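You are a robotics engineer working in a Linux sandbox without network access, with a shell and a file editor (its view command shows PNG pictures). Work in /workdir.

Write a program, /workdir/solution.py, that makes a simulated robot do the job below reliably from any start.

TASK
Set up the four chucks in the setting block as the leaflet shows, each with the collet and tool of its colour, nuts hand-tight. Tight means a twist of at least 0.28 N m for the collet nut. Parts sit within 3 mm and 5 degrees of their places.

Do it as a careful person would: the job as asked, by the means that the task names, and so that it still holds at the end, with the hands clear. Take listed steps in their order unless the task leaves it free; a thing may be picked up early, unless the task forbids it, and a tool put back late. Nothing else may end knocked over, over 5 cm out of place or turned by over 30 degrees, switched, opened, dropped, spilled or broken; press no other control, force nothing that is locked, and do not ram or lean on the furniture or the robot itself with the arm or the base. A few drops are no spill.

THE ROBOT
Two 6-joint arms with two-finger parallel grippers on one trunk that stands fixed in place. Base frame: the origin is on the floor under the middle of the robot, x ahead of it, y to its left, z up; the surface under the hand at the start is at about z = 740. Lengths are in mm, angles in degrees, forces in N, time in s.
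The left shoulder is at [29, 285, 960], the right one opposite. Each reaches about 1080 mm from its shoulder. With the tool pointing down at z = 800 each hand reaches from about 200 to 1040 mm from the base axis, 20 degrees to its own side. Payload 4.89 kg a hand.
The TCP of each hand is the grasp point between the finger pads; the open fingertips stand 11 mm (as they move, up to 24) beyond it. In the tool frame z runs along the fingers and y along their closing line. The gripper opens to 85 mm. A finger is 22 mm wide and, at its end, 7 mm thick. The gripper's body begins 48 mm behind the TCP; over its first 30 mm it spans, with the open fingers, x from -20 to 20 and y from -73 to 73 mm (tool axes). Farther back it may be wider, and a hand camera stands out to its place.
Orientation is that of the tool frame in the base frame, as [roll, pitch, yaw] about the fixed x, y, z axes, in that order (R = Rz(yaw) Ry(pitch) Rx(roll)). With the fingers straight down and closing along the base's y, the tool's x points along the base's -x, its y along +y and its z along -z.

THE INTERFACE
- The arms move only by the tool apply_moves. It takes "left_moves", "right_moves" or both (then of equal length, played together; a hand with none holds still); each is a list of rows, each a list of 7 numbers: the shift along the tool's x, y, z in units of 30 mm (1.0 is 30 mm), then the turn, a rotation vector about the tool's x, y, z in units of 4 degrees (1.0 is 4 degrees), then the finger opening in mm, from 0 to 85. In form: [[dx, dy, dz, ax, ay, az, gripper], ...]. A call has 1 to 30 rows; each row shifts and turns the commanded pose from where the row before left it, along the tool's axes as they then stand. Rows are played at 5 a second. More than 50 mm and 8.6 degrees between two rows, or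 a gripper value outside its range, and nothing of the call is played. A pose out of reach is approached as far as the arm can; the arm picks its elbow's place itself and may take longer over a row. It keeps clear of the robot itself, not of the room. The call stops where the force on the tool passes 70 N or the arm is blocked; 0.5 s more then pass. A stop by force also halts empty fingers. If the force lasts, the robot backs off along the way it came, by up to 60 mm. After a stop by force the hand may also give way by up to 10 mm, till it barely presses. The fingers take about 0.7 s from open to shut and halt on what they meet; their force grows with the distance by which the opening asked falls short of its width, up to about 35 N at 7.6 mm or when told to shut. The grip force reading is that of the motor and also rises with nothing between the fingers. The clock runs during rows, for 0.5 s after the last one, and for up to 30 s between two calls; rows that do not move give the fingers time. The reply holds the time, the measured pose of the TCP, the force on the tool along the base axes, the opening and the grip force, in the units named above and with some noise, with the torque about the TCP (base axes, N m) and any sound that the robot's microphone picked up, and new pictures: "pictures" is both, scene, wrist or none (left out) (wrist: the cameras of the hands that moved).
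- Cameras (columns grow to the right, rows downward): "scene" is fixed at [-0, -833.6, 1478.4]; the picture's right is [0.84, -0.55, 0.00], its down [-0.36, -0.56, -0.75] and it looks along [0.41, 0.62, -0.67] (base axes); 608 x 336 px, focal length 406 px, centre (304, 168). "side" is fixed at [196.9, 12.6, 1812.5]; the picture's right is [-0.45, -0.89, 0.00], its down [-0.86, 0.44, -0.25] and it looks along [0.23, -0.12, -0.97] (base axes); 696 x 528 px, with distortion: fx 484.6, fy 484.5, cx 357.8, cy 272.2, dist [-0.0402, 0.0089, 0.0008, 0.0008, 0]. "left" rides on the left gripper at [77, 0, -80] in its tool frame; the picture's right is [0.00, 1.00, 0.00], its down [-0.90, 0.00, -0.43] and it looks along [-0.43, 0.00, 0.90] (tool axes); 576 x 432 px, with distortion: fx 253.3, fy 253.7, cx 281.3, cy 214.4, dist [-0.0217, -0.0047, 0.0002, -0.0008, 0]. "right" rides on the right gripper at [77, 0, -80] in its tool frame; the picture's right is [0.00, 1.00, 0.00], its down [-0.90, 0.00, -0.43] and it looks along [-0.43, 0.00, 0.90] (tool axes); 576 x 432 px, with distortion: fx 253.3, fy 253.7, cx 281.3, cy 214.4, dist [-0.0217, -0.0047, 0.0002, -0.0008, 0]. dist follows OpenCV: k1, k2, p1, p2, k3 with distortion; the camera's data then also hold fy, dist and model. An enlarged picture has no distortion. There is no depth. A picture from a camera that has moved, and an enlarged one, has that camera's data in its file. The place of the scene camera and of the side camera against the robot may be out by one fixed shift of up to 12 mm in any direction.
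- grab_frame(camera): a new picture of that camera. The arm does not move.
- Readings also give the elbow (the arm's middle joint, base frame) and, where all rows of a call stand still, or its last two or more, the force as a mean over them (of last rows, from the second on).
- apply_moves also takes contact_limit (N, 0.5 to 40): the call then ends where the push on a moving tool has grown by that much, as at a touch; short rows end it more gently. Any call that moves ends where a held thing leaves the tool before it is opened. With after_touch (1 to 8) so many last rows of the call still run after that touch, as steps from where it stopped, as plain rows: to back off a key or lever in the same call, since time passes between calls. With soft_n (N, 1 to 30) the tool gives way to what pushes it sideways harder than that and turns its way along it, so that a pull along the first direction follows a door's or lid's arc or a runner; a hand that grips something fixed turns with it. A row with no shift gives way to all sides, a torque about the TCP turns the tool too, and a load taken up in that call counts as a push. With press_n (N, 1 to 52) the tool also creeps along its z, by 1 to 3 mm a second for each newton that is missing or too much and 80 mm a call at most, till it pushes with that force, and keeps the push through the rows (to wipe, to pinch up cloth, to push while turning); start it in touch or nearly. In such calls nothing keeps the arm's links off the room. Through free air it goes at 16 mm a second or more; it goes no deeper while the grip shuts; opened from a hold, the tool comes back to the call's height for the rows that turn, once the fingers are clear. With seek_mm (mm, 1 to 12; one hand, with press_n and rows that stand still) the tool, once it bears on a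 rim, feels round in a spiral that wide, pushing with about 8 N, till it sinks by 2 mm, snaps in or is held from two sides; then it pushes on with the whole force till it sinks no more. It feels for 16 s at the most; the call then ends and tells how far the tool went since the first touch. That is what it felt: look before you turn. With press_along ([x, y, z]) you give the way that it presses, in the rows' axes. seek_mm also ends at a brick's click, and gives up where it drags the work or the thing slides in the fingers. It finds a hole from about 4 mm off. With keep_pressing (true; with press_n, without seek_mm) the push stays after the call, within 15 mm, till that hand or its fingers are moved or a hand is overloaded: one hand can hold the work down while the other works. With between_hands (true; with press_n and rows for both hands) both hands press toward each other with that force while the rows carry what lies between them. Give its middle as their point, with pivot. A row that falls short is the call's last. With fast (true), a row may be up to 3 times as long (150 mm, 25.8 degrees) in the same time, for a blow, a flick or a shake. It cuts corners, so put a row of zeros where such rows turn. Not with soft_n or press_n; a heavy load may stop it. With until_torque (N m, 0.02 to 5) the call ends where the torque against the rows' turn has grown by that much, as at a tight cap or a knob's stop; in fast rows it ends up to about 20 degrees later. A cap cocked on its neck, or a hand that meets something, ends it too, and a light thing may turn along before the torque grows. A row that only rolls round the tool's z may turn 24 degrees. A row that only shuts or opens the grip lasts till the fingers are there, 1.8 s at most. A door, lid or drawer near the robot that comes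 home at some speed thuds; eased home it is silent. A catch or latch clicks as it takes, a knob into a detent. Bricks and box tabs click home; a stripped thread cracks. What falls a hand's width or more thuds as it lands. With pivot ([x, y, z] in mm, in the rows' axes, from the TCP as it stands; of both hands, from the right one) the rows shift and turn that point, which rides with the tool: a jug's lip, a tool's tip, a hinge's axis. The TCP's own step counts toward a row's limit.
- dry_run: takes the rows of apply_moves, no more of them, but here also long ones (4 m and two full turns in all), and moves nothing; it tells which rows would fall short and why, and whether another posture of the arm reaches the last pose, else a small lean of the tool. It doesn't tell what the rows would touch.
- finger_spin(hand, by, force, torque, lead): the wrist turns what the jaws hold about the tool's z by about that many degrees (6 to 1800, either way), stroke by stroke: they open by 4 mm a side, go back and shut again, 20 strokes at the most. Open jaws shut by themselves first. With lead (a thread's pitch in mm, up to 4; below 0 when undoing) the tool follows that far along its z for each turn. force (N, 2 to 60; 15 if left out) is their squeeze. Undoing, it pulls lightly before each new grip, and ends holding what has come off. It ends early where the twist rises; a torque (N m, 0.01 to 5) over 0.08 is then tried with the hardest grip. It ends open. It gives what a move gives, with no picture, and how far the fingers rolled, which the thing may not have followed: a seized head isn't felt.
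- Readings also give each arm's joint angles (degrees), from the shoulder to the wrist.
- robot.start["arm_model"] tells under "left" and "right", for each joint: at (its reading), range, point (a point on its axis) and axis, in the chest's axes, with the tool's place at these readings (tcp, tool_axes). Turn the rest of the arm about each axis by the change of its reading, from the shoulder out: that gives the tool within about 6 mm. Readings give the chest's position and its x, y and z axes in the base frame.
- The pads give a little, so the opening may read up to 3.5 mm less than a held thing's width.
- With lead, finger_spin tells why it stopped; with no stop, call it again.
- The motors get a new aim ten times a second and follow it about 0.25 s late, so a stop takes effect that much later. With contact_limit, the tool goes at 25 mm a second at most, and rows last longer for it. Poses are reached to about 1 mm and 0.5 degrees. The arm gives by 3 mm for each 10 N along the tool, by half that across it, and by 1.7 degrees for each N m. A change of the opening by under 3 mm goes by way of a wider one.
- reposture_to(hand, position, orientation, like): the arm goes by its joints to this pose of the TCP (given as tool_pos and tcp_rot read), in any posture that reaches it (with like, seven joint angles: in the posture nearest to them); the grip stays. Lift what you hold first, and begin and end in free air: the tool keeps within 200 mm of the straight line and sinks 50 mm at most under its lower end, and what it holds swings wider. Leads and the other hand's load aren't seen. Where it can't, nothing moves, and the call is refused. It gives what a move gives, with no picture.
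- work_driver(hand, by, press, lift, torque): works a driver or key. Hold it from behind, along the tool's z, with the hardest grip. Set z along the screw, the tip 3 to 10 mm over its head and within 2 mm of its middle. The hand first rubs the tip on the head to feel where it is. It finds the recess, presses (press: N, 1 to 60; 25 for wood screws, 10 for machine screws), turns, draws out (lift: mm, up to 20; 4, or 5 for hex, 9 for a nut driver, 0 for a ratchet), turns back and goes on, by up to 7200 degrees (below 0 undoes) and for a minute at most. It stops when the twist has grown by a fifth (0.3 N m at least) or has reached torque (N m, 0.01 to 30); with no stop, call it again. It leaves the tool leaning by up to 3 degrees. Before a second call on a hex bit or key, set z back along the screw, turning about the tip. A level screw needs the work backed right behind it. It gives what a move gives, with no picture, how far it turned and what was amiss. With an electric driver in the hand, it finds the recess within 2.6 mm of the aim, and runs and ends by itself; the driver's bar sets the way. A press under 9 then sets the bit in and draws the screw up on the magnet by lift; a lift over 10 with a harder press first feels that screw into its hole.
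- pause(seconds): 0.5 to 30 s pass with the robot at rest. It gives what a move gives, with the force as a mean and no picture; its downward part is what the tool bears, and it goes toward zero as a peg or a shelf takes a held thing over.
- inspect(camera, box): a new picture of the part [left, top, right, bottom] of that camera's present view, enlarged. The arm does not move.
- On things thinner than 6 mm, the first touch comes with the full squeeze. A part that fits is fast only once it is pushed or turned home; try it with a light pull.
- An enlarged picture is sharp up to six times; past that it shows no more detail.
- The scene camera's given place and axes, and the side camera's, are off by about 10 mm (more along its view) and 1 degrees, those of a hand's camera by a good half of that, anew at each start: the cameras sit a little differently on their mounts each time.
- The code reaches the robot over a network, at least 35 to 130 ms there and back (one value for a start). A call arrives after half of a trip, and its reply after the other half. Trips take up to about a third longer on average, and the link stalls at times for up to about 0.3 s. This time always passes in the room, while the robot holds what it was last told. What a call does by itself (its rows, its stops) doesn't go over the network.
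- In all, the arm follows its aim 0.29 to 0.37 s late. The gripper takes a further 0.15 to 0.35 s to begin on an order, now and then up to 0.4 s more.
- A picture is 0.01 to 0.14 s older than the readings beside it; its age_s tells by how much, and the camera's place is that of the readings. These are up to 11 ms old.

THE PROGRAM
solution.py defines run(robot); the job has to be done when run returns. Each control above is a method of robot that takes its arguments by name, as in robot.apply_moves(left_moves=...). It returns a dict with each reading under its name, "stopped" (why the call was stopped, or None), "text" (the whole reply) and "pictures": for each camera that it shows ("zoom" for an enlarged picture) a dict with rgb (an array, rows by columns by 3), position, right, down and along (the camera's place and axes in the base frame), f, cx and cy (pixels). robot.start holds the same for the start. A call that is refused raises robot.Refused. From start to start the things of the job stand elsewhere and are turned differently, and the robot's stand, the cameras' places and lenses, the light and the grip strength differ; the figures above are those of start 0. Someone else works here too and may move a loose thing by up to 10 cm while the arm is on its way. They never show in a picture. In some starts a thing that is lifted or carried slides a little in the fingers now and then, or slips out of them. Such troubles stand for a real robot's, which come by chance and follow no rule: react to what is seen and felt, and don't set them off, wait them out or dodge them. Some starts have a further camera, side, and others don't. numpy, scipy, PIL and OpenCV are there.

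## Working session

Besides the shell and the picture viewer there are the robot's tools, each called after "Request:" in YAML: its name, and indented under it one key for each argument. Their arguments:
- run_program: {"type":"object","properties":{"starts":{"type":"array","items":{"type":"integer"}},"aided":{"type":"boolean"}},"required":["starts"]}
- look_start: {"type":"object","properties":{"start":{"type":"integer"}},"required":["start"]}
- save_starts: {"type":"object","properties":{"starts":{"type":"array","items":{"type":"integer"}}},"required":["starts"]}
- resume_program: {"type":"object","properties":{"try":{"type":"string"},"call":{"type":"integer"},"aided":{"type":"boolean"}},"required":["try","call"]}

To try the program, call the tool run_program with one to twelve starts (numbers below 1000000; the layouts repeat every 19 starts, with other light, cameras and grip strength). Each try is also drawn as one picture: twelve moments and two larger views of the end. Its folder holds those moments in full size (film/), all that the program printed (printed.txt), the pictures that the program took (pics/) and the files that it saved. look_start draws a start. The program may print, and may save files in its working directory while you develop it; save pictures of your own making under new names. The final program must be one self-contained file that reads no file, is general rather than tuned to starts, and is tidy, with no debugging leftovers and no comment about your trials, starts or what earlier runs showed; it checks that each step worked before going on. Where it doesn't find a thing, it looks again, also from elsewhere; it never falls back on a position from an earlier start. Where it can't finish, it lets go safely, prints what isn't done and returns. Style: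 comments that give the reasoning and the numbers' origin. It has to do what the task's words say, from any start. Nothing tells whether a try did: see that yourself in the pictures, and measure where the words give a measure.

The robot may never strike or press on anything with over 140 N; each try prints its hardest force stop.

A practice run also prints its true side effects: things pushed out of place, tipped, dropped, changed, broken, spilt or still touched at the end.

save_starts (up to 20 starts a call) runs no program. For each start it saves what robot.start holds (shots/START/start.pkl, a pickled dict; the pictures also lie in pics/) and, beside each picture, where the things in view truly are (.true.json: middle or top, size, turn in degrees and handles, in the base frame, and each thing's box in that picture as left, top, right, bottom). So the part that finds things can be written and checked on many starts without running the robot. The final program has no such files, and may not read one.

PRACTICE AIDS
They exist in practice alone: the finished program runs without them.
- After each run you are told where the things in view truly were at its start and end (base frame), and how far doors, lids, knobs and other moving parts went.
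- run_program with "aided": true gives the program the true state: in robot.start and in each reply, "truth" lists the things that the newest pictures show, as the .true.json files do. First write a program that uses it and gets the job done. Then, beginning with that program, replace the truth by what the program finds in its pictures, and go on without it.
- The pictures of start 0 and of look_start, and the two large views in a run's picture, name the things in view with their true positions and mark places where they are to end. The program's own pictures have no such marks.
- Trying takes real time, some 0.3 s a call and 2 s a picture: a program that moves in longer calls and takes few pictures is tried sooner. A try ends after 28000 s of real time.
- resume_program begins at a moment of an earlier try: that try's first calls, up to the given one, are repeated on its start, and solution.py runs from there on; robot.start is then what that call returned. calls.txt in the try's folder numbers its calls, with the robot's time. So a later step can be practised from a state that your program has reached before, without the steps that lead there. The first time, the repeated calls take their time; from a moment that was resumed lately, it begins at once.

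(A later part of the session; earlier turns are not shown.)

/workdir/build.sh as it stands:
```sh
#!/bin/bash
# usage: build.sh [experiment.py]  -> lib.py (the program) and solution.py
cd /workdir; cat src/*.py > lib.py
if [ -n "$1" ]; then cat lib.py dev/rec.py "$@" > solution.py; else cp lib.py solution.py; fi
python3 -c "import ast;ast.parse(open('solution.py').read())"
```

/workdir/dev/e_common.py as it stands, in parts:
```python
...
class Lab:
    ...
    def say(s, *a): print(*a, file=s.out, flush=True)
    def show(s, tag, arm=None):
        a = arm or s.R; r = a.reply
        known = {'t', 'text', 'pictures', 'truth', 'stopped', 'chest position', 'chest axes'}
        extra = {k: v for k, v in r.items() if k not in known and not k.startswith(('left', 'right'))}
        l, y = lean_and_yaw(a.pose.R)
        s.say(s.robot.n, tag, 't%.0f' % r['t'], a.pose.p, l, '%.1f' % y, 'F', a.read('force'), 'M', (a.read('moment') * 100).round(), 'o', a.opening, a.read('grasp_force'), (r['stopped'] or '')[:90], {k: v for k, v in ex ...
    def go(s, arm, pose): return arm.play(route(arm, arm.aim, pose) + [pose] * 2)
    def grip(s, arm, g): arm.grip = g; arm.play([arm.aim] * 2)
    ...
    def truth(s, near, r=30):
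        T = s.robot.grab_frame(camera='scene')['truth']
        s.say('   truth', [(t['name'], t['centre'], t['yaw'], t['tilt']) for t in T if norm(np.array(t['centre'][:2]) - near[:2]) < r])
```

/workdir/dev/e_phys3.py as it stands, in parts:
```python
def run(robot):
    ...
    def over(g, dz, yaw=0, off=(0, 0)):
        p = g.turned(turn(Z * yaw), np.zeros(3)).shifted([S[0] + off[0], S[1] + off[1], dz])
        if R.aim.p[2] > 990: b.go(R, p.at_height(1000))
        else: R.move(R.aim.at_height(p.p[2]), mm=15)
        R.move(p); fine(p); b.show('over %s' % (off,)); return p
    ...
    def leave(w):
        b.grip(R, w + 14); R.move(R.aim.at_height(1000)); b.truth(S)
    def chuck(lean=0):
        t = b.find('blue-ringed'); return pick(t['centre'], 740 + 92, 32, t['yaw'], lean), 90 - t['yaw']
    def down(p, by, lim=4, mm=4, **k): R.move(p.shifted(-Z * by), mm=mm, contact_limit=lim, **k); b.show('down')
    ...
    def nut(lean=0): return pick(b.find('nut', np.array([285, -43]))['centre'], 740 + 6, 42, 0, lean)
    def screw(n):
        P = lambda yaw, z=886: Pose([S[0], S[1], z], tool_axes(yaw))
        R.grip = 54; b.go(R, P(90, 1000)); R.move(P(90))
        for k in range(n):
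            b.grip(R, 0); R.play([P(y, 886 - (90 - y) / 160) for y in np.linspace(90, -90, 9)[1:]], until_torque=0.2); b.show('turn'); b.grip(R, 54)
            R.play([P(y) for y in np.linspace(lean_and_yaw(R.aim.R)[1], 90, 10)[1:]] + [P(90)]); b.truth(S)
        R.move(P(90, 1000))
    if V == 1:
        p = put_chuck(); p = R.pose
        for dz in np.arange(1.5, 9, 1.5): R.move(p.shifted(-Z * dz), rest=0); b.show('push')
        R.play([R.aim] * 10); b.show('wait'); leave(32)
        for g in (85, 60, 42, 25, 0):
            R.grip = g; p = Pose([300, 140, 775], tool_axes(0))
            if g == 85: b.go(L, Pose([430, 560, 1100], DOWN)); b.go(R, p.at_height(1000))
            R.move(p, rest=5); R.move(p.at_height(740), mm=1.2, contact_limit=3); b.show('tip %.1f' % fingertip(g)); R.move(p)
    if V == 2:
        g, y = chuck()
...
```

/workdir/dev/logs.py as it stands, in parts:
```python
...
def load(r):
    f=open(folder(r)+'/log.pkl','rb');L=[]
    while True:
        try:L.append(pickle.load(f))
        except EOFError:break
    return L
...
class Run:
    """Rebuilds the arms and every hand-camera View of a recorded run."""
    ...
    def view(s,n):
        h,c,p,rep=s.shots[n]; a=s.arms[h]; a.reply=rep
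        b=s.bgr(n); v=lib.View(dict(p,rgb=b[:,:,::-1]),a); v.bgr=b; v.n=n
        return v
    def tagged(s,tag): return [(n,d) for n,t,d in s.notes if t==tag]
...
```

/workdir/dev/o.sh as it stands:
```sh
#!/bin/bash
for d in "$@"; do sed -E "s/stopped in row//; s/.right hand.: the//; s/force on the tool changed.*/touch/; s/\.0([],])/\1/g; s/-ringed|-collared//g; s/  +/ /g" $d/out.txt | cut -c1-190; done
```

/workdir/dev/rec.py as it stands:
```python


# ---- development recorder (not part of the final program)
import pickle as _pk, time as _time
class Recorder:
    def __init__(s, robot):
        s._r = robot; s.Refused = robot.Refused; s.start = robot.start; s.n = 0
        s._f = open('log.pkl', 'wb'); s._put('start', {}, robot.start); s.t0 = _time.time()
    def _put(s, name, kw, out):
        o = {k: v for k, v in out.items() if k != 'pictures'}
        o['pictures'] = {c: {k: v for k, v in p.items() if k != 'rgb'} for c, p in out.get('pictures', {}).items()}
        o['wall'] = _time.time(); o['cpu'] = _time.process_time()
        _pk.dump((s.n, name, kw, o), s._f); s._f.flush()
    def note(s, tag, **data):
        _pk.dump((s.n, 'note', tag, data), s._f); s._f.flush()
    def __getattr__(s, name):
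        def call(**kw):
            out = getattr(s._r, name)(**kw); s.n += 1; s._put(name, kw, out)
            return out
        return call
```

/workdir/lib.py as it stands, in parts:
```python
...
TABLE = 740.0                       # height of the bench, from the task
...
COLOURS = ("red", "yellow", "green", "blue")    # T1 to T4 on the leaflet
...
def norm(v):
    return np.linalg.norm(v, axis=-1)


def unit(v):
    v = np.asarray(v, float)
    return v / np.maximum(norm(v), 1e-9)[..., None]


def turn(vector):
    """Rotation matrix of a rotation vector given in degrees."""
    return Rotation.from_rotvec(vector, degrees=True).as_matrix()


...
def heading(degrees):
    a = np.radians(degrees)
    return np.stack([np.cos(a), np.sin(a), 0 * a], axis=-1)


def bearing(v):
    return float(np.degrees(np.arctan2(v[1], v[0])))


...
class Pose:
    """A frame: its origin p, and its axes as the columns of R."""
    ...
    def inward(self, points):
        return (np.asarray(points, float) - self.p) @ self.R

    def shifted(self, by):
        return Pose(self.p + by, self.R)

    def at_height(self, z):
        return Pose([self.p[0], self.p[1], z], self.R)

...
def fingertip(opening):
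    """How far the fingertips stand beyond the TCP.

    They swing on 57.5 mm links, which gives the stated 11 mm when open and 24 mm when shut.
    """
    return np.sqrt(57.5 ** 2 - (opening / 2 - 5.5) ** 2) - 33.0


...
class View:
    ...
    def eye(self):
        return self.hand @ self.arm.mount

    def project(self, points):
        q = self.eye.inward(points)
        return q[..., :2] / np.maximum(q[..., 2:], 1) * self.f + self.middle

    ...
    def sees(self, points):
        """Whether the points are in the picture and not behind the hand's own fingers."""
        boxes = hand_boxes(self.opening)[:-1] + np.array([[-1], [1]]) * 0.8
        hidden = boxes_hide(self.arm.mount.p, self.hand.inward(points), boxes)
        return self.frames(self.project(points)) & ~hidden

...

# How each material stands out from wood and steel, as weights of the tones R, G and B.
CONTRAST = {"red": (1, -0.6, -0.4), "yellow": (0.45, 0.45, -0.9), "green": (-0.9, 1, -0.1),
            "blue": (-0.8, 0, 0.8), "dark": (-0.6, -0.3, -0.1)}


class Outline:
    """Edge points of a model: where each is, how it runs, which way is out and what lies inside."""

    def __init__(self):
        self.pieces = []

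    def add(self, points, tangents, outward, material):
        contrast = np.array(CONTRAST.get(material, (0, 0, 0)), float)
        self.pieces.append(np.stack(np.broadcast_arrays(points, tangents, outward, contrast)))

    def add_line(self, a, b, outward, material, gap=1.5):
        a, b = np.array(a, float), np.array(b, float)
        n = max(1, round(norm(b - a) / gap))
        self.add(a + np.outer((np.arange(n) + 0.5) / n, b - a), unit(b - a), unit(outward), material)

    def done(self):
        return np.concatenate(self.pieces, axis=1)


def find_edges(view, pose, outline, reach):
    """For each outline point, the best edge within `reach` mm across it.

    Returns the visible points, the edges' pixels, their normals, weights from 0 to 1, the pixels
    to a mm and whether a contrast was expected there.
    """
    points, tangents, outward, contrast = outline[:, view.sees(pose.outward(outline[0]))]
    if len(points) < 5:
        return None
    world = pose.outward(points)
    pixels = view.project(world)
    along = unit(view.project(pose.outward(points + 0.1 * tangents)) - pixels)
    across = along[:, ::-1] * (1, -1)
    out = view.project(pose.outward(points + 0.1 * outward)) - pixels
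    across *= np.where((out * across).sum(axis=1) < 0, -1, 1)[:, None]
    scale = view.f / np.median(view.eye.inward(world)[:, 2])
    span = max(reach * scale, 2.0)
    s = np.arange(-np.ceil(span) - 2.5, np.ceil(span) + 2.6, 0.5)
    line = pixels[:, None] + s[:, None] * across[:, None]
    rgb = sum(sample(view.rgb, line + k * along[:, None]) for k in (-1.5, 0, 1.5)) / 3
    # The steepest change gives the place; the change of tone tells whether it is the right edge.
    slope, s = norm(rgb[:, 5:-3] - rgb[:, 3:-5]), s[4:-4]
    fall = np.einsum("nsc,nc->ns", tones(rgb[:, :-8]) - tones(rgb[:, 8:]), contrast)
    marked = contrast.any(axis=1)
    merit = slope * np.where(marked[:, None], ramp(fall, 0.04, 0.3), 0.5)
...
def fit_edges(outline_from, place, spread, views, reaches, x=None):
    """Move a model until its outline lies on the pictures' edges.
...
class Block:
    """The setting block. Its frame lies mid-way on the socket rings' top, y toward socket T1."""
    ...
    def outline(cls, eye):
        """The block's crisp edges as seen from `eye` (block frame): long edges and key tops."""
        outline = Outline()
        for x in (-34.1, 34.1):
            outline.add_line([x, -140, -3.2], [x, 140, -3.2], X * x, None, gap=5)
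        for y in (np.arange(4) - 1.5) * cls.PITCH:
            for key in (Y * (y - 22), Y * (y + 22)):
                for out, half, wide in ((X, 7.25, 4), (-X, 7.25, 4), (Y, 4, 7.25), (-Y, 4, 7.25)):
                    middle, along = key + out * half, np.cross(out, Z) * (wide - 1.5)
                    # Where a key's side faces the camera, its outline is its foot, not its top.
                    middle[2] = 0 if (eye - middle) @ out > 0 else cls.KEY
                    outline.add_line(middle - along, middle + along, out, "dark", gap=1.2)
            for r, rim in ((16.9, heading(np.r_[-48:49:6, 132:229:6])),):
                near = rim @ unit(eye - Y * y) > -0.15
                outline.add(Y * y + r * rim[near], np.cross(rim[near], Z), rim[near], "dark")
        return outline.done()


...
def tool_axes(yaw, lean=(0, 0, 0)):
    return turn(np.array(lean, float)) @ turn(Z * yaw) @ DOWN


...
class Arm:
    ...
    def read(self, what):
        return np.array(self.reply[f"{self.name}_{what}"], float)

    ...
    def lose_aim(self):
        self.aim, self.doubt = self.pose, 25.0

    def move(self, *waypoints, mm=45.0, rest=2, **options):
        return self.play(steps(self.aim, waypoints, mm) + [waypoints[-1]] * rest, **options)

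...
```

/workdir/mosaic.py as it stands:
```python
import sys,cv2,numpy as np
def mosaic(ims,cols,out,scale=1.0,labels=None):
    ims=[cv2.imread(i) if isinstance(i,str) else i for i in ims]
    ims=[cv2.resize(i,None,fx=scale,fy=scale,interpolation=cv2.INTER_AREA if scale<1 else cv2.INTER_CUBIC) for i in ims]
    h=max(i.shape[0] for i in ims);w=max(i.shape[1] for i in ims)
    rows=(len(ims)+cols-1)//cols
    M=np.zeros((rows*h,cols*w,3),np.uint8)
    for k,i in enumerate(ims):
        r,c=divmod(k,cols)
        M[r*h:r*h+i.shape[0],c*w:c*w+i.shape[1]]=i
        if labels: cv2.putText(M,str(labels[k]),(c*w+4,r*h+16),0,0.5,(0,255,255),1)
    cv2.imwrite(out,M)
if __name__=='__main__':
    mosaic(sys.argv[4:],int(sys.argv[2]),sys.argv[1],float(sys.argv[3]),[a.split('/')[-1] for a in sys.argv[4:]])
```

```bash
cd /workdir && dev/o.sh runs/010_start{96,115} | grep -vE " at t" | cut -c1-160; python3 - <<'EOF'
import sys;sys.path.insert(0,'dev')
from logs import *
for d in ('runs/010_start77','runs/010_start115','runs/010_start96'):
  for n,name,kw,o in load(d):
    if name=='note': continue
    t=[l[:260] for l in o.get('text','').split('\n') if not l.startswith(('left_','right_','chest','t:','stops so','left j','right j')) and 'changed by as much' not in l]
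    if t and name=='apply_moves': print(d[-3:],n,t)
EOF
```

```text
/workdir/runs/010_start96
11 grip t19 [367. -42.6 853.5] [16.3 25.2 0. ] -33.0 F [-0.8 0.3 -0.1] M [ 1. 10. -1.] o 32.1 41.6 
20 over (0, 0) t34 [ 480.1 -180.2 933.6] [-29.9 -0.3 0. ] 90.1 F [-0.9 0.4 -3.7] M [ 3. -2. -3.] o 32.1 41.8 
21 down t38 [ 479.9 -179.1 859.4] [-30.1 -0.2 0. ] 90.1 F [-0.4 0.1 -4. ] M [0. 1. 5.] o 32.1 42.2 15 touch
 truth [('blue chuck', [480, -187, 803], 90, 0)]
35 grip t58 [ 412.5 -221.7 787.4] [ 0.6 29.2 0. ] 0.0 F [-0.8 0. 0.6] M [ 2. -8. -2.] o 25.1 41.7 2 force on the tool passed its limit at 70 N (the reading 
44 over (0, 0) t70 [ 488.3 -187.2 909.6] [ 0.1 30.2 0. ] 0.1 F [ 0.3 -0.1 -0.4] M [ 2. -1. 2.] o 25.1 41.4 
45 down t72 [ 488.5 -186.8 885.7] [ 0.1 30.1 0. ] 0.1 F [ 1. -0.5 0.6] M [ 1. 3. -3.] o 25.1 41.8 9 touch
 truth [('blue chuck', [480, -187, 803], 90, 0), ('blue collet', [480, -187, 854], 8, 0)]
59 grip t90 [291.7 -43.7 767.2] [ 0.1 30.1 0. ] -0.1 F [-0.5 -0.3 3.5] M [ 0. 2. -1.] o 41.8 41.7 
68 over (0, 0) t103 [ 487. -187.8 903.5] [-0.1 30.2 0. ] -0.2 F [ 0.4 0.7 -1.6] M [ 0. -1. 1.] o 41.8 41.7 
69 down t105 [ 487.3 -187.6 883. ] [ 0. 30.3 0. ] -0.2 F [-0.2 -0.3 0. ] M [5. 0. 2.] o 41.8 41.5 8 touch
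 truth [('blue chuck', [480, -188, 803], 90, 0), ('blue collet', [480, -188, 854], 8, 0), ('collet nut', [480, -188, 868], 98, 0)]
77 turn t118 [ 479.8 -187.8 884.4] [-0.4 -0. 0. ] -89.9 F [-0.1 0. -5.6] M [-3. 0. 5.] o 41.7 41.2 
 truth [('blue chuck', [480, -187, 803], 89, 0), ('blue collet', [480, -187, 854], 7, 0), ('collet nut', [480, -187, 868], -82, 0)]
82 turn t127 [ 480.2 -187.5 886.4] [0.1 0.1 0. ] -89.9 F [-0.2 2.9 0.3] M [ 11. -10. 6.] o 41.4 42.0 
 truth [('blue chuck', [480, -188, 803], 89, 0), ('blue collet', [480, -188, 854], 7, 0), ('collet nut', [480, -188, 867], 98, 0)]
96 grip t146 [ 451.7 -339. 810.1] [-30.3 0.2 0. ] 89.8 F [-0.1 0.2 0.3] M [-1. 0. 1.] o 20.9 41.7 
105 over (0, 0) t158 [ 480.6 -178.8 957.2] [-30.2 -0.1 0. ] 90.3 F [ 0. -0.7 -1.2] M [-1. 1. 4.] o 20.9 41.9 
106 down t161 [ 480. -178.4 941. ] [-30. -0.2 0. ] 90.2 F [-0.1 -0.9 0.8] M [-4. 1. -1.] o 20.9 41.3 8 touch
 truth [('blue chuck', [480, -188, 803], 89, 0), ('blue collet', [480, -188, 854], 6, 2), ('blue countersink', [479, -201, 906], -173, 24), ('collet nut', [480,
/workdir/runs/010_start115
11 grip t20 [351.8 -32.6 851. ] [-24.6 -37.7 0. ] -33.1 F [-0.3 0.3 0.3] M [2. 0. 1.] o 33.2 25.1 
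20 over (0, 0) t36 [ 480.7 -197.7 931.1] [45.1 0. 0. ] 90.2 F [ 0.1 0.4 -2.3] M [-6. 1. -2.] o 31.7 25.2 
21 down t37 [ 480.9 -197.3 929.8] [45. 0. 0.] 90.2 F [-0.4 -0.7 -3.5] M [-5. -3. 2.] o 31.7 25.3 2 touch
 truth []
35 grip t57 [ 396.1 -220.6 786. ] [ 0.3 -30. 0. ] -0.1 F [ 0.5 -0.4 0.5] M [-3. 0. 0.] o 25.1 25.1 
44 over (0, 0) t70 [ 472.9 -186.9 911.5] [ 0. -30.1 0. ] -0.0 F [ 1.2 -0.6 -0.5] M [0. 4. 0.] o 25.1 25.2 
45 down t73 [ 472. -186.4 875.7] [ 0. -30.1 0. ] -0.0 F [-0.1 0.3 -0.9] M [-1. 0. 0.] o 25.1 25.2 
 truth [('blue collet', [480, -187, 780], 112, 0)]
59 grip t92 [278.8 -43.3 772. ] [ 0. -30.1 0. ] -0.0 F [-0.4 0.3 0.9] M [-2. 0. -2.] o 41.8 24.5 
68 over (0, 0) t106 [ 472.5 -187.7 905.4] [ 0. -30.1 0. ] -0.0 F [ 0.2 0.1 -0.7] M [-4. 1. -1.] o 41.8 24.3 
69 down t108 [ 473.4 -186.9 872.7] [ 0. -30.1 0. ] -0.0 F [-0.6 0. -0.8] M [-2. 1. 2.] o 41.8 24.4 
 truth [('blue collet', [480, -187, 780], 112, 0), ('collet nut', [480, -188, 828], 108, 41)]
77 turn t122 [ 481. -187.1 886.4] [-0. 0.2 0. ] -89.8 F [-0.2 -0.4 0.5] M [-2. 3. 1.] o 0.0 19.5 
 truth [('blue collet', [480, -187, 780], 112, 0), ('collet nut', [480, -188, 828], 108, 41)]
82 turn t131 [ 480.3 -187.1 885.6] [-0.1 0.2 0. ] -90.0 F [-0.5 0.6 0.6] M [1. 0. 1.] o 0.0 15.1 
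 truth [('blue collet', [480, -187, 780], 112, 0), ('collet nut', [480, -188, 828], 108, 41)]
96 grip t153 [ 452.5 -339. 811.3] [-30.1 0.1 0. ] 90.1 F [0.1 0.5 0.4] M [-4. -4. -3.] o 21.1 24.9 
105 over (0, 0) t165 [ 480.5 -179. 959.4] [-30. 0.1 0. ] 90.1 F [ 0.3 -0.1 -0.8] M [ 3. -3. -1.] o 21.1 24.7 
106 down t170 [ 481.3 -176.8 904. ] [-30. 0.1 0. ] 90.1 F [-0.4 0. -1.2] M [1. 2. 2.] o 21.1 25.0 
 truth [('blue collet', [480, -187, 780], 112, 0), ('blue countersink', [480, -186, 837], -174, 14), ('collet nut', [477, -191, 827], 98, 22)]
t77 60 ['heard: thud', 'stopped in row 8 (right hand): the held thing left the tool; the commanded pose is now the measured one']
t77 172 ['the right tool went since the first touch: [1.3, -0.3, -34.4]', 'stopped in row 2 (right hand): it sank and bears again, or is held from two sides; the commanded pose is now the measured one']
115 52 ["right hand out of reach, approached as far as the arm can: row 4 (row 4: the arm would meet the robot's body; short by 6.0 mm and 0.0 degrees)"]
t96 35 ['stopped in row 2 (right hand): the force on the tool passed its limit at 70 N (the readings are from after the stop); the commanded pose is now the measured one']
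```

```bash
cd /workdir && python3 - <<'EOF'
s=open('dev/e_phys3.py').read()
s=s[:s.index("    if V == 1:")]
s+='''    P = lambda yaw, z=886: Pose([S[0], S[1], z], tool_axes(yaw))
    g, y = chuck(); p = over(g, 80, y - 40); down(p, 80, 8, 6); b.grip(R, 46)
    for press, step, tq in ((8, 3, 0), (12, 3, 0), (12, 6.5, 0), (16, 6.5, 0), (8, 6.5, 0), (12, 4, .2)):
        b.say('----', press, step, tq)
        R.move(P(60, 866)); b.grip(R, 0); R.move(P(60, 864), contact_limit=3, rest=0); b.truth(S)
        R.reply = robot.apply_moves(right_moves=[[0] * 7] * 3, press_n=press); b.show('press')
        R.reply = robot.apply_moves(right_moves=[[0] * 7] * 2 + [[0, 0, 0, 0, 0, -step / 4 if press == 8 and step == 3 else step / 4, 0]] * int(75 / step), press_n=press, **({'until_torque': tq} if tq else {})); b.show('turn'); R.lose_aim(); b.truth(S)
        b.grip(R, 46); b.truth(S)
        R.move(P(20, 861)); b.grip(R, 0); R.move(P(20, 869)); R.move(P(60, 868)); b.grip(R, 46)
    leave(32)
    for g in (85, 60, 42, 25, 0):
        R.grip = g; p = Pose([355, -25, 775], tool_axes(0))
        if g == 85: b.go(R, p.at_height(1000))
        R.move(p, rest=5); R.move(p.at_height(740), mm=1.2, contact_limit=3); b.show('tip %.1f' % fingertip(g)); R.move(p)
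'''
open('dev/e_phys4.py','w').write(s)
EOF
./build.sh dev/e_common.py dev/e_phys4.py
```

```text
(no output)
```

Request:
run_program:
  starts: [20,96]
  aided: true

```text
start 20: the program ran to its end; ended at 205 s after 125 calls; force stops 0; side effects: none; picture: runs/011_start20/film.png
truly, at the start (base frame, mm): red-ringed chuck middle [425.0, 322.0, 797.0], turned 106.0 degrees; red collet middle [479.0, -281.0, 757.0], turned -10.0 degrees; red-collared touch stylus middle [390.0, -408.0, 788.0], turned -90.0 degrees; yellow-ringed chuck middle [387.0, -138.0, 797.0], turned -13.0 degrees; yellow collet middle [287.0, -127.0, 757.0], turned 166.0 degrees; yellow-collared twist drill middle [390.0, -366.0, 793.0], turned -90.0 degrees; green-ringed chuck middle [292.0, 341.0, 797.0], turned 112.0 degrees; green collet middle [228.0, -361.0, 757.0], turned 0.0 degrees; green-collared reamer middle [390.0, -282.0, 791.0], turned -90.0 degrees; blue-ringed chuck middle [361.0, -38.0, 797.0], turned -33.0 degrees; blue collet middle [404.0, -221.0, 757.0], turned 11.0 degrees; blue-collared countersink middle [452.0, -347.0, 780.0], turned 179.0 degrees; collet nut middle [285.0, -43.0, 752.0], turned 97.0 degrees; collet nut middle [361.0, 79.0, 752.0], turned -56.0 degrees; collet nut middle [339.0, -221.0, 752.0], turned -150.0 degrees; collet nut middle [530.0, -341.0, 752.0], turned 97.0 degrees
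truly, at the end (base frame, mm): red-ringed chuck middle [425.0, 322.0, 797.0], turned 106.0 degrees; red collet middle [479.0, -281.0, 757.0], turned -10.0 degrees; red-collared touch stylus middle [390.0, -408.0, 788.0], turned -90.0 degrees; yellow-ringed chuck middle [387.0, -138.0, 797.0], turned -13.0 degrees; yellow collet middle [287.0, -127.0, 757.0], turned 166.0 degrees; yellow-collared twist drill middle [390.0, -366.0, 793.0], turned -90.0 degrees; green-ringed chuck middle [292.0, 341.0, 797.0], turned 112.0 degrees; green collet middle [228.0, -361.0, 757.0], turned 0.0 degrees; green-collared reamer middle [390.0, -282.0, 791.0], turned -90.0 degrees; blue-ringed chuck middle [481.0, -186.0, 809.0], turned 134.0 degrees; blue collet middle [404.0, -221.0, 757.0], turned 11.0 degrees; blue-collared countersink middle [452.0, -347.0, 780.0], turned 179.0 degrees; collet nut middle [285.0, -43.0, 752.0], turned 97.0 degrees; collet nut middle [361.0, 79.0, 752.0], turned -56.0 degrees; collet nut middle [339.0, -221.0, 752.0], turned -150.0 degrees; collet nut middle [530.0, -341.0, 752.0], turned 97.0 degrees

start 96: the program ran to its end; ended at 203 s after 125 calls; force stops 0; side effects: none; picture: runs/011_start96/film.png
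truly, at the start (base frame, mm): red-ringed chuck middle [425.0, 322.0, 797.0], turned 106.0 degrees; red collet middle [479.0, -281.0, 757.0], turned -10.0 degrees; red-collared touch stylus middle [390.0, -408.0, 788.0], turned -90.0 degrees; yellow-ringed chuck middle [387.0, -138.0, 797.0], turned -13.0 degrees; yellow collet middle [287.0, -127.0, 757.0], turned 166.0 degrees; yellow-collared twist drill middle [390.0, -366.0, 793.0], turned -90.0 degrees; green-ringed chuck middle [292.0, 341.0, 797.0], turned 112.0 degrees; green collet middle [228.0, -361.0, 757.0], turned 0.0 degrees; green-collared reamer middle [390.0, -282.0, 791.0], turned -90.0 degrees; blue-ringed chuck middle [361.0, -38.0, 797.0], turned -33.0 degrees; blue collet middle [404.0, -221.0, 757.0], turned 11.0 degrees; blue-collared countersink middle [452.0, -347.0, 780.0], turned 179.0 degrees; collet nut middle [285.0, -43.0, 752.0], turned 97.0 degrees; collet nut middle [361.0, 79.0, 752.0], turned -56.0 degrees; collet nut middle [339.0, -221.0, 752.0], turned -150.0 degrees; collet nut middle [530.0, -341.0, 752.0], turned 97.0 degrees
truly, at the end (base frame, mm): red-ringed chuck middle [425.0, 322.0, 797.0], turned 106.0 degrees; red collet middle [479.0, -281.0, 757.0], turned -10.0 degrees; red-collared touch stylus middle [390.0, -408.0, 788.0], turned -90.0 degrees; yellow-ringed chuck middle [387.0, -138.0, 797.0], turned -13.0 degrees; yellow collet middle [287.0, -127.0, 757.0], turned 166.0 degrees; yellow-collared twist drill middle [390.0, -366.0, 793.0], turned -90.0 degrees; green-ringed chuck middle [292.0, 341.0, 797.0], turned 112.0 degrees; green collet middle [228.0, -361.0, 757.0], turned 0.0 degrees; green-collared reamer middle [390.0, -282.0, 791.0],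 turned -90.0 degrees; blue-ringed chuck middle [480.0, -188.0, 809.0], turned 122.0 degrees; blue collet middle [404.0, -221.0, 757.0], turned 11.0 degrees; blue-collared countersink middle [452.0, -347.0, 780.0], turned 179.0 degrees; collet nut middle [285.0, -43.0, 752.0], turned 97.0 degrees; collet nut middle [361.0, 79.0, 752.0], turned -56.0 degrees; collet nut middle [339.0, -221.0, 752.0], turned -150.0 degrees; collet nut middle [530.0, -341.0, 752.0], turned 97.0 degrees
```

```bash
cd /workdir; dev/o.sh runs/011_start{20,96} | grep -vE " at t" | sed "s/ truth \[('blue chuck',//" | cut -c1-140
```

```text
/workdir/runs/011_start20
11 grip t19 [361.4 -37.6 856.2] [-0. 0.1 0. ] -33.1 F [ 0.1 -0.6 2.2] M [-4. 0. -1.] o 31.5 22.0 
20 over (0, 0) t32 [ 480.3 -186.4 935.9] [ 0.2 -0.3 0. ] 50.0 F [ 0. 0.3 -2.7] M [3. 0. 0.] o 31.5 21.6 
21 down t36 [ 480.2 -186.6 867.5] [ 0.1 -0.2 0. ] 50.0 F [-0.1 1.5 -2.9] M [-1. 1. 0.] o 31.5 21.7 14 touch
---- 8 3 0
 [480, -187, 809], 48, 0)]
27 press t43 [ 480.7 -186.2 866.1] [-0.1 -0.2 0. ] 60.4 F [-1.4 0.6 9.6] M [-2. 9. 5.] o 31.0 21.9 
28 turn t50 [ 480.1 -187.2 860.4] [-0.1 0.2 0. ] 135.3 F [-3.8 -3.1 8.4] M [-2. 3. -4.] o 30.3 22.1 
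 [480, -187, 803], 91, 0)]
 [480, -187, 803], 91, 0)]
---- 12 3 0
 [480, -187, 809], 133, 0)]
41 press t68 [ 480.6 -186.5 865.9] [-0.2 0.1 0. ] 59.9 F [-2.9 -1. 12.6] M [-3. 9. -2.] o 30.6 21.7 
42 turn t74 [ 480.7 -187.1 860.1] [-0.1 -0.4 0. ] -14.9 F [-0.2 -0.8 10.8] M [-2. 2. -2.] o 30.6 21.6 
 [480, -187, 803], 89, 0)]
 [480, -187, 803], 89, 0)]
---- 12 6.5 0
 [480, -188, 809], 131, 0)]
55 press t91 [ 480.3 -186.5 866.1] [-0.1 -0. 0. ] 60.0 F [-3.2 -1.4 12.5] M [-1. 13. -4.] o 30.9 21.9 
56 turn t94 [ 480.5 -187.3 859.8] [-0.1 -0.3 0. ] -11.5 F [-1.6 0.1 12.7] M [ 3. 4. -4.] o 31.4 22.1 
 [480, -187, 803], 89, 0)]
 [480, -187, 803], 89, 0)]
---- 16 6.5 0
 [480, -187, 809], 130, 0)]
69 press t111 [ 480.4 -187. 866.2] [ 0.1 -0. 0. ] 60.2 F [-3.5 -1.9 15.9] M [ 3. 14. -7.] o 31.1 21.6 
70 turn t114 [ 481.2 -187. 859.8] [ 0. -0.4 0. ] -11.3 F [ 1.3 -0.8 13.1] M [-1. 1. 4.] o 31.4 21.6 
 [480, -187, 803], 89, 0)]
 [480, -187, 803], 89, 0)]
---- 8 6.5 0
 [481, -186, 809], 129, 0)]
83 press t131 [ 480.5 -187. 866.1] [0. 0. 0.] 59.8 F [-1.4 -0.7 8.3] M [ 0. 6. -3.] o 31.0 21.6 
84 turn t134 [ 480.4 -186.5 865.9] [-0.1 0. 0. ] -11.4 F [-3.2 -0.4 9.8] M [-2. 9. 8.] o 30.6 21.6 
 [481, -187, 809], 68, 1)]
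 [481, -187, 809], 68, 0)]
---- 12 4 0.2
 [481, -186, 809], 107, 0)]
97 press t150 [ 480.6 -187.6 866.3] [ 0.4 -0.2 0. ] 60.0 F [-1.5 1.4 13. ] M [5. 7. 4.] o 30.5 21.0 
98 turn t153 [ 479.6 -187.7 860.1] [ 0.3 -0.1 0. ] 40.6 F [ 0.4 -0.5 0.5] M [ 4. 0. -4.] o 31.3 22.2 9 torque grew by the amount asked; the 
 [480, -188, 803], 91, 0)]
 [480, -188, 803], 91, 0)]
 [481, -186, 809], 134, 0)]
112 tip 11.0 t177 [355.5 -25. 750.8] [0.1 0.1 0. ] -0.1 F [0.4 0.4 0. ] M [ 0. 1. -1.] o 85.0 0.1 22 touch
115 tip 19.0 t184 [356. -24.6 758.9] [-0.1 -0.3 0. ] -0.1 F [-0.3 -0.8 0.1] M [ 0. 0. -1.] o 60.3 0.2 16 touch
118 tip 22.4 t191 [356.1 -25.3 762.4] [-0.5 0. 0. ] -0.1 F [0.5 0.2 2.4] M [ 2. -1. -1.] o 42.4 0.2 14 touch
121 tip 24.1 t197 [355.4 -24.6 763.9] [0.1 0.1 0. ] -0.1 F [ 0.8 -0.4 0.1] M [3. 1. 0.] o 25.6 0.1 11 touch
124 tip 24.2 t203 [355.4 -26.1 763.7] [0.2 0.1 0. ] -0.1 F [ 0.5 -0.5 0.4] M [-2. 0. -4.] o 0.0 16.2 13 touch
/workdir/runs/011_start96
11 grip t19 [360.7 -38.6 855.3] [-0.1 -0.1 0. ] -33.0 F [-0.1 -0.1 0.6] M [-2. 2. 2.] o 31.4 41.6 
20 over (0, 0) t32 [ 480.3 -187.3 935.2] [0.1 0.2 0. ] 50.0 F [-0.6 -0.8 -3.2] M [-1. -1. -2.] o 31.4 41.7 
21 down t36 [ 480.7 -186.7 867.4] [0.1 0.2 0. ] 50.0 F [ 0.4 -0.4 -2.9] M [-1. 5. 3.] o 31.4 42.0 14 touch
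---- 8 3 0
 [480, -187, 809], 49, 0)]
27 press t43 [ 480. -186.8 866.1] [-0.2 -0.3 0. ] 60.0 F [-1.8 -1.1 10.1] M [0. 6. 1.] o 30.8 41.7 
28 turn t49 [ 479.8 -186.8 860.1] [-0.1 -0.1 0. ] 134.9 F [-0.1 -1.7 8. ] M [-6. 4. -6.] o 30.2 41.6 
 [480, -187, 803], 91, 0)]
 [480, -187, 803], 91, 0)]
---- 12 3 0
 [480, -187, 809], 131, 0)]
41 press t67 [ 480. -186.8 866.8] [-0.1 -0. 0. ] 59.8 F [-2.8 -2. 13.2] M [-1. 11. -5.] o 30.9 42.2 
42 turn t73 [ 481.3 -186.3 866.3] [-0. -0.5 0. ] -15.0 F [0.6 1.7 9.4] M [ -8. -10. 9.] o 30.4 42.0 
 [481, -186, 809], 60, 0)]
 [481, -186, 809], 60, 0)]
---- 12 6.5 0
 [480, -188, 803], 90, 0)]
55 press t89 [ 480.3 -186.9 864.9] [0. 0.2 0. ] 60.1 F [-3.4 -1.9 12.5] M [-7. 10. 2.] o 31.5 42.0 
56 turn t92 [ 480.5 -186.8 859.8] [-0.1 -0.3 0. ] -11.2 F [ 0.5 -0.9 9.8] M [ 9. 1. 15.] o 30.9 41.6 
 [480, -187, 803], 89, 0)]
 [480, -187, 803], 89, 0)]
---- 16 6.5 0
 [480, -187, 809], 130, 0)]
69 press t108 [ 480. -186.8 866. ] [-0.1 0.1 0. ] 59.9 F [-3.7 -0.7 16.1] M [-4. 19. 0.] o 30.7 42.0 
70 turn t112 [ 481.1 -186.2 866.2] [-0.1 -0.3 0. ] -11.1 F [ 1. 0.7 16.8] M [-12. -1. 15.] o 30.4 41.9 
 [481, -186, 809], 63, 0)]
 [481, -186, 809], 63, 0)]
---- 8 6.5 0
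 [480, -187, 809], 104, 0)]
83 press t128 [ 480.1 -187.4 866.3] [-0.1 0.3 0. ] 60.0 F [-2.5 -1.3 10.3] M [-2. 12. 2.] o 30.6 41.4 
84 turn t132 [ 479.8 -186.9 859.8] [-0. -0.1 0. ] -11.5 F [-0.8 -1.9 6.1] M [-2. -1. 17.] o 30.6 41.4 
 [480, -187, 803], 89, 0)]
 [480, -187, 803], 89, 0)]
---- 12 4 0.2
 [480, -186, 809], 129, 0)]
97 press t148 [ 479.8 -187. 866. ] [0. 0.1 0. ] 60.1 F [-2.8 -0.6 12.7] M [0. 7. 2.] o 31.1 41.6 
98 turn t153 [ 480.7 -186.3 866.1] [-0.1 0.2 0. ] 7.0 F [-1.3 -0.9 1.8] M [-15. 0. -3.] o 30.4 41.8 17 torque grew by the amount asked; the 
 [481, -187, 809], 82, 0)]
 [481, -187, 809], 82, 0)]
 [480, -188, 809], 122, 0)]
112 tip 11.0 t176 [355.3 -26.1 750.9] [ 0. -0.1 0. ] 0.1 F [ 0.1 -1. 0.5] M [4. 1. 0.] o 85.1 0.5 22 touch
115 tip 19.0 t183 [355.1 -24.6 758.7] [ 0. -0.1 0. ] 0.1 F [-0.8 -0.1 -0.5] M [ 3. -1. -3.] o 60.4 0.1 16 touch
118 tip 22.4 t190 [355.5 -24.6 762.2] [ 0. -0.1 0. ] 0.1 F [ 0.1 -0.5 0.7] M [-1. 1. 0.] o 42.6 0.0 13 touch
121 tip 24.1 t196 [354.2 -25.4 764. ] [ 0. -0.1 0. ] 0.1 F [-0.4 0. -0.2] M [ 1. 4. -2.] o 25.1 0.0 12 touch
124 tip 24.2 t202 [355.8 -24.9 763.9] [0.1 0.3 0. ] 0.1 F [-0.1 -0.5 1. ] M [ 1. -5. 2.] o 0.2 30.2 11 touch
```

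```bash
cd /workdir && cat > src/35_shapes.py <<'EOF'


# ---------------------------------------------------------------- the parts' shapes

class Shape:
    """A turned part. Its frame has the origin at the foot and z along the axis, as it is fitted.

    The profile lists corners (height, radius, material of the stretch that follows).
    """

    def __init__(self, kind, colour, profile, seat, hold, lying):
        self.kind, self.colour = kind, colour
        self.name = f"{colour} {kind}" if colour else kind
        self.z, self.r = np.array([corner[:2] for corner in profile], float).T
        self.materials = np.array([MATERIALS.index(corner[2]) for corner in profile[:-1]])
        self.length, self.radius = self.z.max(), self.r.max()
        self.seat = seat        # the foot's height above the block's top when in place
        self.hold = hold        # the stretch of the axis where the pads may grip
        self.lying = lying      # tilts in which it comes to rest on its side
        self.width = 2 * self.radius_at(np.linspace(*hold, 9)).max()
        run = np.stack([np.diff(self.z), np.diff(self.r)], axis=1)
        self.run = unit(run)
        counts = np.where(abs(run[:, 0]) > 1.5, np.ceil(norm(run) / 2), 0).astype(int)
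        self.stretch = np.repeat(np.arange(len(run)), counts)
        self.share = np.concatenate([(np.arange(n) + 0.5) / n for n in counts])
        counts = np.clip(self.r[1:-1] * 3, 8, 48).astype(int)
        self.corner = np.repeat(np.arange(1, len(run)), counts)
        self.spoke = heading(np.concatenate([np.arange(n) * 360 / n for n in counts]))

    def radius_at(self, z):
        return np.interp(z, self.z + 1e-6 * np.arange(len(self.z)), self.r, left=0, right=0)

    def outline(self, eye):
        """The silhouette and the borders between materials, as seen from `eye` (part frame)."""
        dz, dr = self.run.T
        # Flanks: the two lines on each cone along which the sight grazes it.
        k = self.stretch
        graze = (self.r[k] + dr[k] / dz[k] * (eye[2] - self.z[k])) / max(norm(eye[:2]), 1e-6)
        k, share, graze = (a[abs(graze) < 1] for a in (k, self.share, graze))
        spoke = heading(bearing(eye) + np.degrees(np.r_[np.arccos(graze), -np.arccos(graze)]))
        k, share = np.tile(k, 2), np.tile(share, 2)
        z, r = ((a[k] + share * (a[k + 1] - a[k]))[:, None] for a in (self.z, self.r))
        outline = Outline()
        outline.add(r * spoke + z * Z, dr[k, None] * spoke + dz[k, None] * Z, spoke, self.materials[k])

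        # Rims: where one of two stretches faces away, or where the material changes.
        k, spoke = self.corner, self.spoke
        points = self.r[k, None] * spoke + self.z[k, None] * Z
        out, up = spoke @ eye - self.r[k], eye[2] - self.z[k]
        below, above = (dz[j] * out - dr[j] * up > 0 for j in (k - 1, k))
        convex = dr[k - 1] * dz[k] > dz[k - 1] * dr[k]
        lower, upper = self.materials[k - 1], self.materials[k]
        inside = np.where(below & (~above | (lower < upper)), k - 1, k)
        away = (dr[inside, None] * spoke + dz[inside, None] * Z) * np.where(inside < k, 1, -1)[:, None]
        shown = ((below != above) & convex) | (below & above & (lower != upper))
        outline.add(points[shown], np.cross(Z, spoke[shown]), away[shown], self.materials[inside[shown]])

        # A point is hidden if its sight line passes through the disc at any corner.
        points = outline.points
        t = (self.z - points[:, 2:]) / (eye[2] - points[:, 2:] + 1e-9)
        cut = norm(points[:, None, :2] + t[..., None] * (eye - points)[:, None, :2])
        return outline.only(~((t > 1e-4) & (t < 1) & (cut < self.r - 0.05)).any(axis=1))

    def resting(self, xy, tilt, azimuth=0.0, level=TABLE):
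        """Its pose with the middle over xy and its lowest point on a level surface."""
        R = turn(Z * azimuth) @ turn(Y * tilt)
        return Pose(np.r_[xy[:2] - R[:2, 2] * self.length / 2, level - self.lowest(R[2, 2])], R)

    def lowest(self, rise):
        """Height of its lowest point over the foot's middle, given the axis' upward part."""
        return (self.z * rise - self.r * np.sqrt(max(1 - rise ** 2, 0))).min()


# The profiles were measured in enlarged pictures; they agree with a BT30 chuck for ER25 collets.

def chuck(colour):
    profile = [(0, 0, "dark"), (0, 4, "dark"), (1, 5.5, "dark"), (4.5, 5.5, "dark"), (6.5, 3.3, "dark"),
               (12.5, 3.3, "dark"), (12.5, 7.9, "dark"), (16.5, 7.9, "steel"), (16.5, 8.7, "steel"),
               (66, 15.9, "dark"), (66, 23, "dark"), (70.5, 23, "dark"), (72.5, 19.5, "dark"),
               (74.5, 19.5, "dark"), (77, 23, "dark"), (82, 23, "dark"), (82, 16.7, colour),
               (91, 16.7, colour), (91, 16, "steel"), (113, 16, "steel"), (114, 15, "steel"), (114, 0)]
    return Shape("chuck", colour, profile, seat=-66, hold=(93, 113), lying=(76, 90, 102))


def collet(colour, bore):
    profile = [(0, 0, "steel"), (0, 9, "steel"), (19, 11.7, colour), (27, 13, colour),
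               (34, 10.5, colour), (34, bore / 2 + 1.3, "steel"), (34, 0)]
    return Shape("collet", colour, profile, seat=25, hold=(22, 30), lying=(82,))


def tool(colour, shank, working_end, hold=(41, 52), lying=(86, 94)):
    r = shank / 2
    profile = [(0, 0, "steel"), (0, r, "steel"), (40, r, colour), (40, r + 3, colour),
               (53, r + 3, colour)] + working_end
    return Shape("tool", colour, profile, seat=25, hold=hold, lying=lying)


CHUCKS = [chuck(colour) for colour in COLOURS]
COLLETS = [collet(colour, bore) for colour, bore in zip(COLOURS, (6, 8, 10, 12))]
NUT = Shape("nut", None, [(0, 0, "dark"), (0, 20, "dark"), (1, 21, "dark"), (23.5, 21, "dark"),
                          (25, 19.5, "dark"), (25, 0)], seat=44, hold=(3, 23), lying=(90,))
TOOLS = [
    tool("red", 6, [(53, 1.5, "steel"), (84.4, 1.5, "red"), (86, 2.9, "red"), (88, 2.9, "red"),
                    (90, 1, "red"), (90, 0)]),
    tool("yellow", 8, [(53, 4, "steel"), (97.5, 4, "steel"), (100, 0)]),
    tool("green", 10, [(53, 5, "steel"), (97, 5, "steel"), (97, 0)]),
    tool("blue", 12, [(53, 5.5, "steel"), (60, 5.5, "steel"), (63, 10.5, "steel"), (70, 10.5, "steel"),
                      (80, 0)], hold=(62, 71), lying=(86,))]
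EOF
python3 - <<'EOF'
s=open('src/30_fit.py').read()
a=s.index("# How each material"); b=s.index("def find_edges")
s=s[:a]+'''# How each material stands out from wood and steel, as weights of the tones R, G and B.
MATERIALS = COLOURS + ("dark", "steel")
DARK, STEEL = 4, 5
CONTRAST = np.array([(1, -0.6, -0.4), (0.45, 0.45, -0.9), (-0.9, 1, -0.1), (-0.8, 0, 0.8),
                     (-0.6, -0.3, -0.1), (0, 0, 0)])


class Outline:
    """Edge points of a model: where each is, how it runs, which way is out and what lies inside."""

    def __init__(self, table=np.zeros((0, 10))):
        self.table = table

    points = property(lambda self: self.table[:, 0:3])
    tangents = property(lambda self: self.table[:, 3:6])
    outward = property(lambda self: self.table[:, 6:9])
    materials = property(lambda self: self.table[:, 9].astype(int))

    def add(self, points, tangents, outward, material):
        rows = np.empty((len(points), 10))
        rows[:, 0:3], rows[:, 3:6], rows[:, 6:9], rows[:, 9] = points, tangents, outward, material
        self.table = np.vstack([self.table, rows])

    def add_line(self, a, b, outward, material, gap):
        a, b = np.array(a, float), np.array(b, float)
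        n = max(1, round(norm(b - a) / gap))
        self.add(a + np.outer((np.arange(n) + 0.5) / n, b - a), unit(b - a), unit(outward), material)

    def only(self, chosen):
        return Outline(self.table[chosen])

    def drawn(self, view, pose):
        """Its pixels, the directions along and out of it there, and the pixels to a mm."""
        world = pose.outward([self.points, self.points + self.tangents / 10, self.points + self.outward / 10])
        pixels, ahead, out = view.project(world)
        along = unit(ahead - pixels)
        across = along[:, ::-1] * (1, -1)
        across *= np.where(((out - pixels) * across).sum(axis=1) < 0, -1, 1)[:, None]
        return pixels, along, across, view.f / max(view.eye.inward(world[0].mean(axis=0))[2], 1)


'''+s[b:]
a=s.index("    points, tangents, outward, contrast = outline["); b=s.index("    span = max(")
s=s[:a]+'''    outline = outline.only(view.sees(pose.outward(outline.points)))
    points, contrast = outline.points, CONTRAST[outline.materials]
    if len(points) < 5:
        return None
    pixels, along, across, scale = outline.drawn(view, pose)
'''+s[b:]
open('src/30_fit.py','w').write(s)
s=open('src/40_block.py').read()
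s=s.replace('X * x, None, gap=5','X * x, STEEL, gap=5').replace('"dark"','DARK').replace('outline.done()','outline')
s=s.replace('''            for r, rim in ((16.9, heading(np.r_[-48:49:6, 132:229:6])),):
                near = rim @ unit(eye - Y * y) > -0.15
                outline.add(Y * y + r * rim[near], np.cross(rim[near], Z), rim[near], DARK)
''','''            # Only the near side of a socket's mouth is crisp; the far side shades off into the bore.
            rim = heading(np.r_[-48:49:6, 132:229:6])
            rim = rim[rim @ unit(eye - Y * y) > -0.15]
            outline.add(Y * y + 16.9 * rim, np.cross(rim, Z), rim, DARK)
''')
open('src/40_block.py','w').write(s)
EOF
./build.sh
cat >> dev/logs.py <<'EOF'
def calibrated(d):
    r=Run(d); pose,c=pickle.load(open('/workdir/cal006.pkl','rb'))[d]
    for h,(m,b) in c.items(): r.arms[h].mount,r.arms[h].bias=m,b
    r.block=lib.Block(pose); return r
def draw(v,items,s=1.5,im=None):
    if im is None: im=cv2.resize((255*(np.clip(v.rgb[...,::-1],0,255)/255.)**.7).astype('u1'),None,fx=s,fy=s,interpolation=cv2.INTER_CUBIC)
    for pose,ol in items:
        P=pose.outward(ol(pose.inward(v.eye.p)).points);P=P[v.sees(P)]
        for u in (v.project(P)+.5)*s-.5: cv2.circle(im,tuple(np.round(u).astype(int).tolist()),1 if s*v.f>900 else 0,(255,0,255),-1)
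    return im
def shape_of(name):
    if 'nut' in name: return lib.NUT
    k=[c in name.split('-')[0] for c in lib.COLOURS].index(True)
    return (lib.CHUCKS if 'chuck' in name else lib.COLLETS if 'collet' in name else lib.TOOLS)[k]
EOF
cat > dev/t_parts.py <<'EOF'
import sys;sys.path.insert(0,'dev')
from logs import *
from lib import *
from mosaic import mosaic
r=calibrated('runs/006_start14');ims=[]
N=r.tagged('part')
for i in range(0,len(N)):
    t=N[i][1]['truth']
    if i and N[i-1][1]['truth']==t: continue
    V=[r.view(n) for n,d in N if d['truth']==t]; sh=shape_of(t['name']); c=np.array(t['centre'])
    p0=Pose(c-Z*sh.length/2)
    p,q=fit_edges(sh.outline,lambda x:p0.shifted(x),[3,3,3],V,(3,2,1,1))
    print(sh.name,p.p-p0.p,round(q,2))
    if sh.kind=='tool' or len([1 for k,_ in ims if k==sh.kind])<2: ims.append((sh.kind,draw(V[0],[(p,sh.outline)],1.6)[::-1,::-1][30:-30,260:-260]))
mosaic([i for _,i in ims],5,'v/a.png',0.9)
EOF
python3 dev/t_parts.py
```

```text
nut [-0.44 -0.36 -0.03] 0.95
blue tool [-0.14  0.08  1.12] 0.94
green tool [-0.19  0.24  1.25] 0.76
nut [-0.26  0.74 -0.5 ] 0.89
yellow tool [-0.01 -0.05  0.4 ] 0.85
red tool [-0.1  -0.28  0.32] 0.83
blue collet [0.21 0.41 0.15] 1.0
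yellow collet [-0.12 -0.15  0.65] 0.99
green collet [0.03 0.34 0.14] 0.99
red collet [-0.25  0.63  0.37] 1.0
blue chuck [ 0.04 -0.08 -0.52] 0.77
nut [ 0.35  0.26 -0.8 ] 0.94
green chuck [-0.37  0.23 -0.33] 0.8
nut [ 0.18  0.21 -0.65] 0.98
red chuck [0.04 0.56 0.12] 0.81
yellow chuck [ 0.36 -0.34 -0.53] 0.77
```

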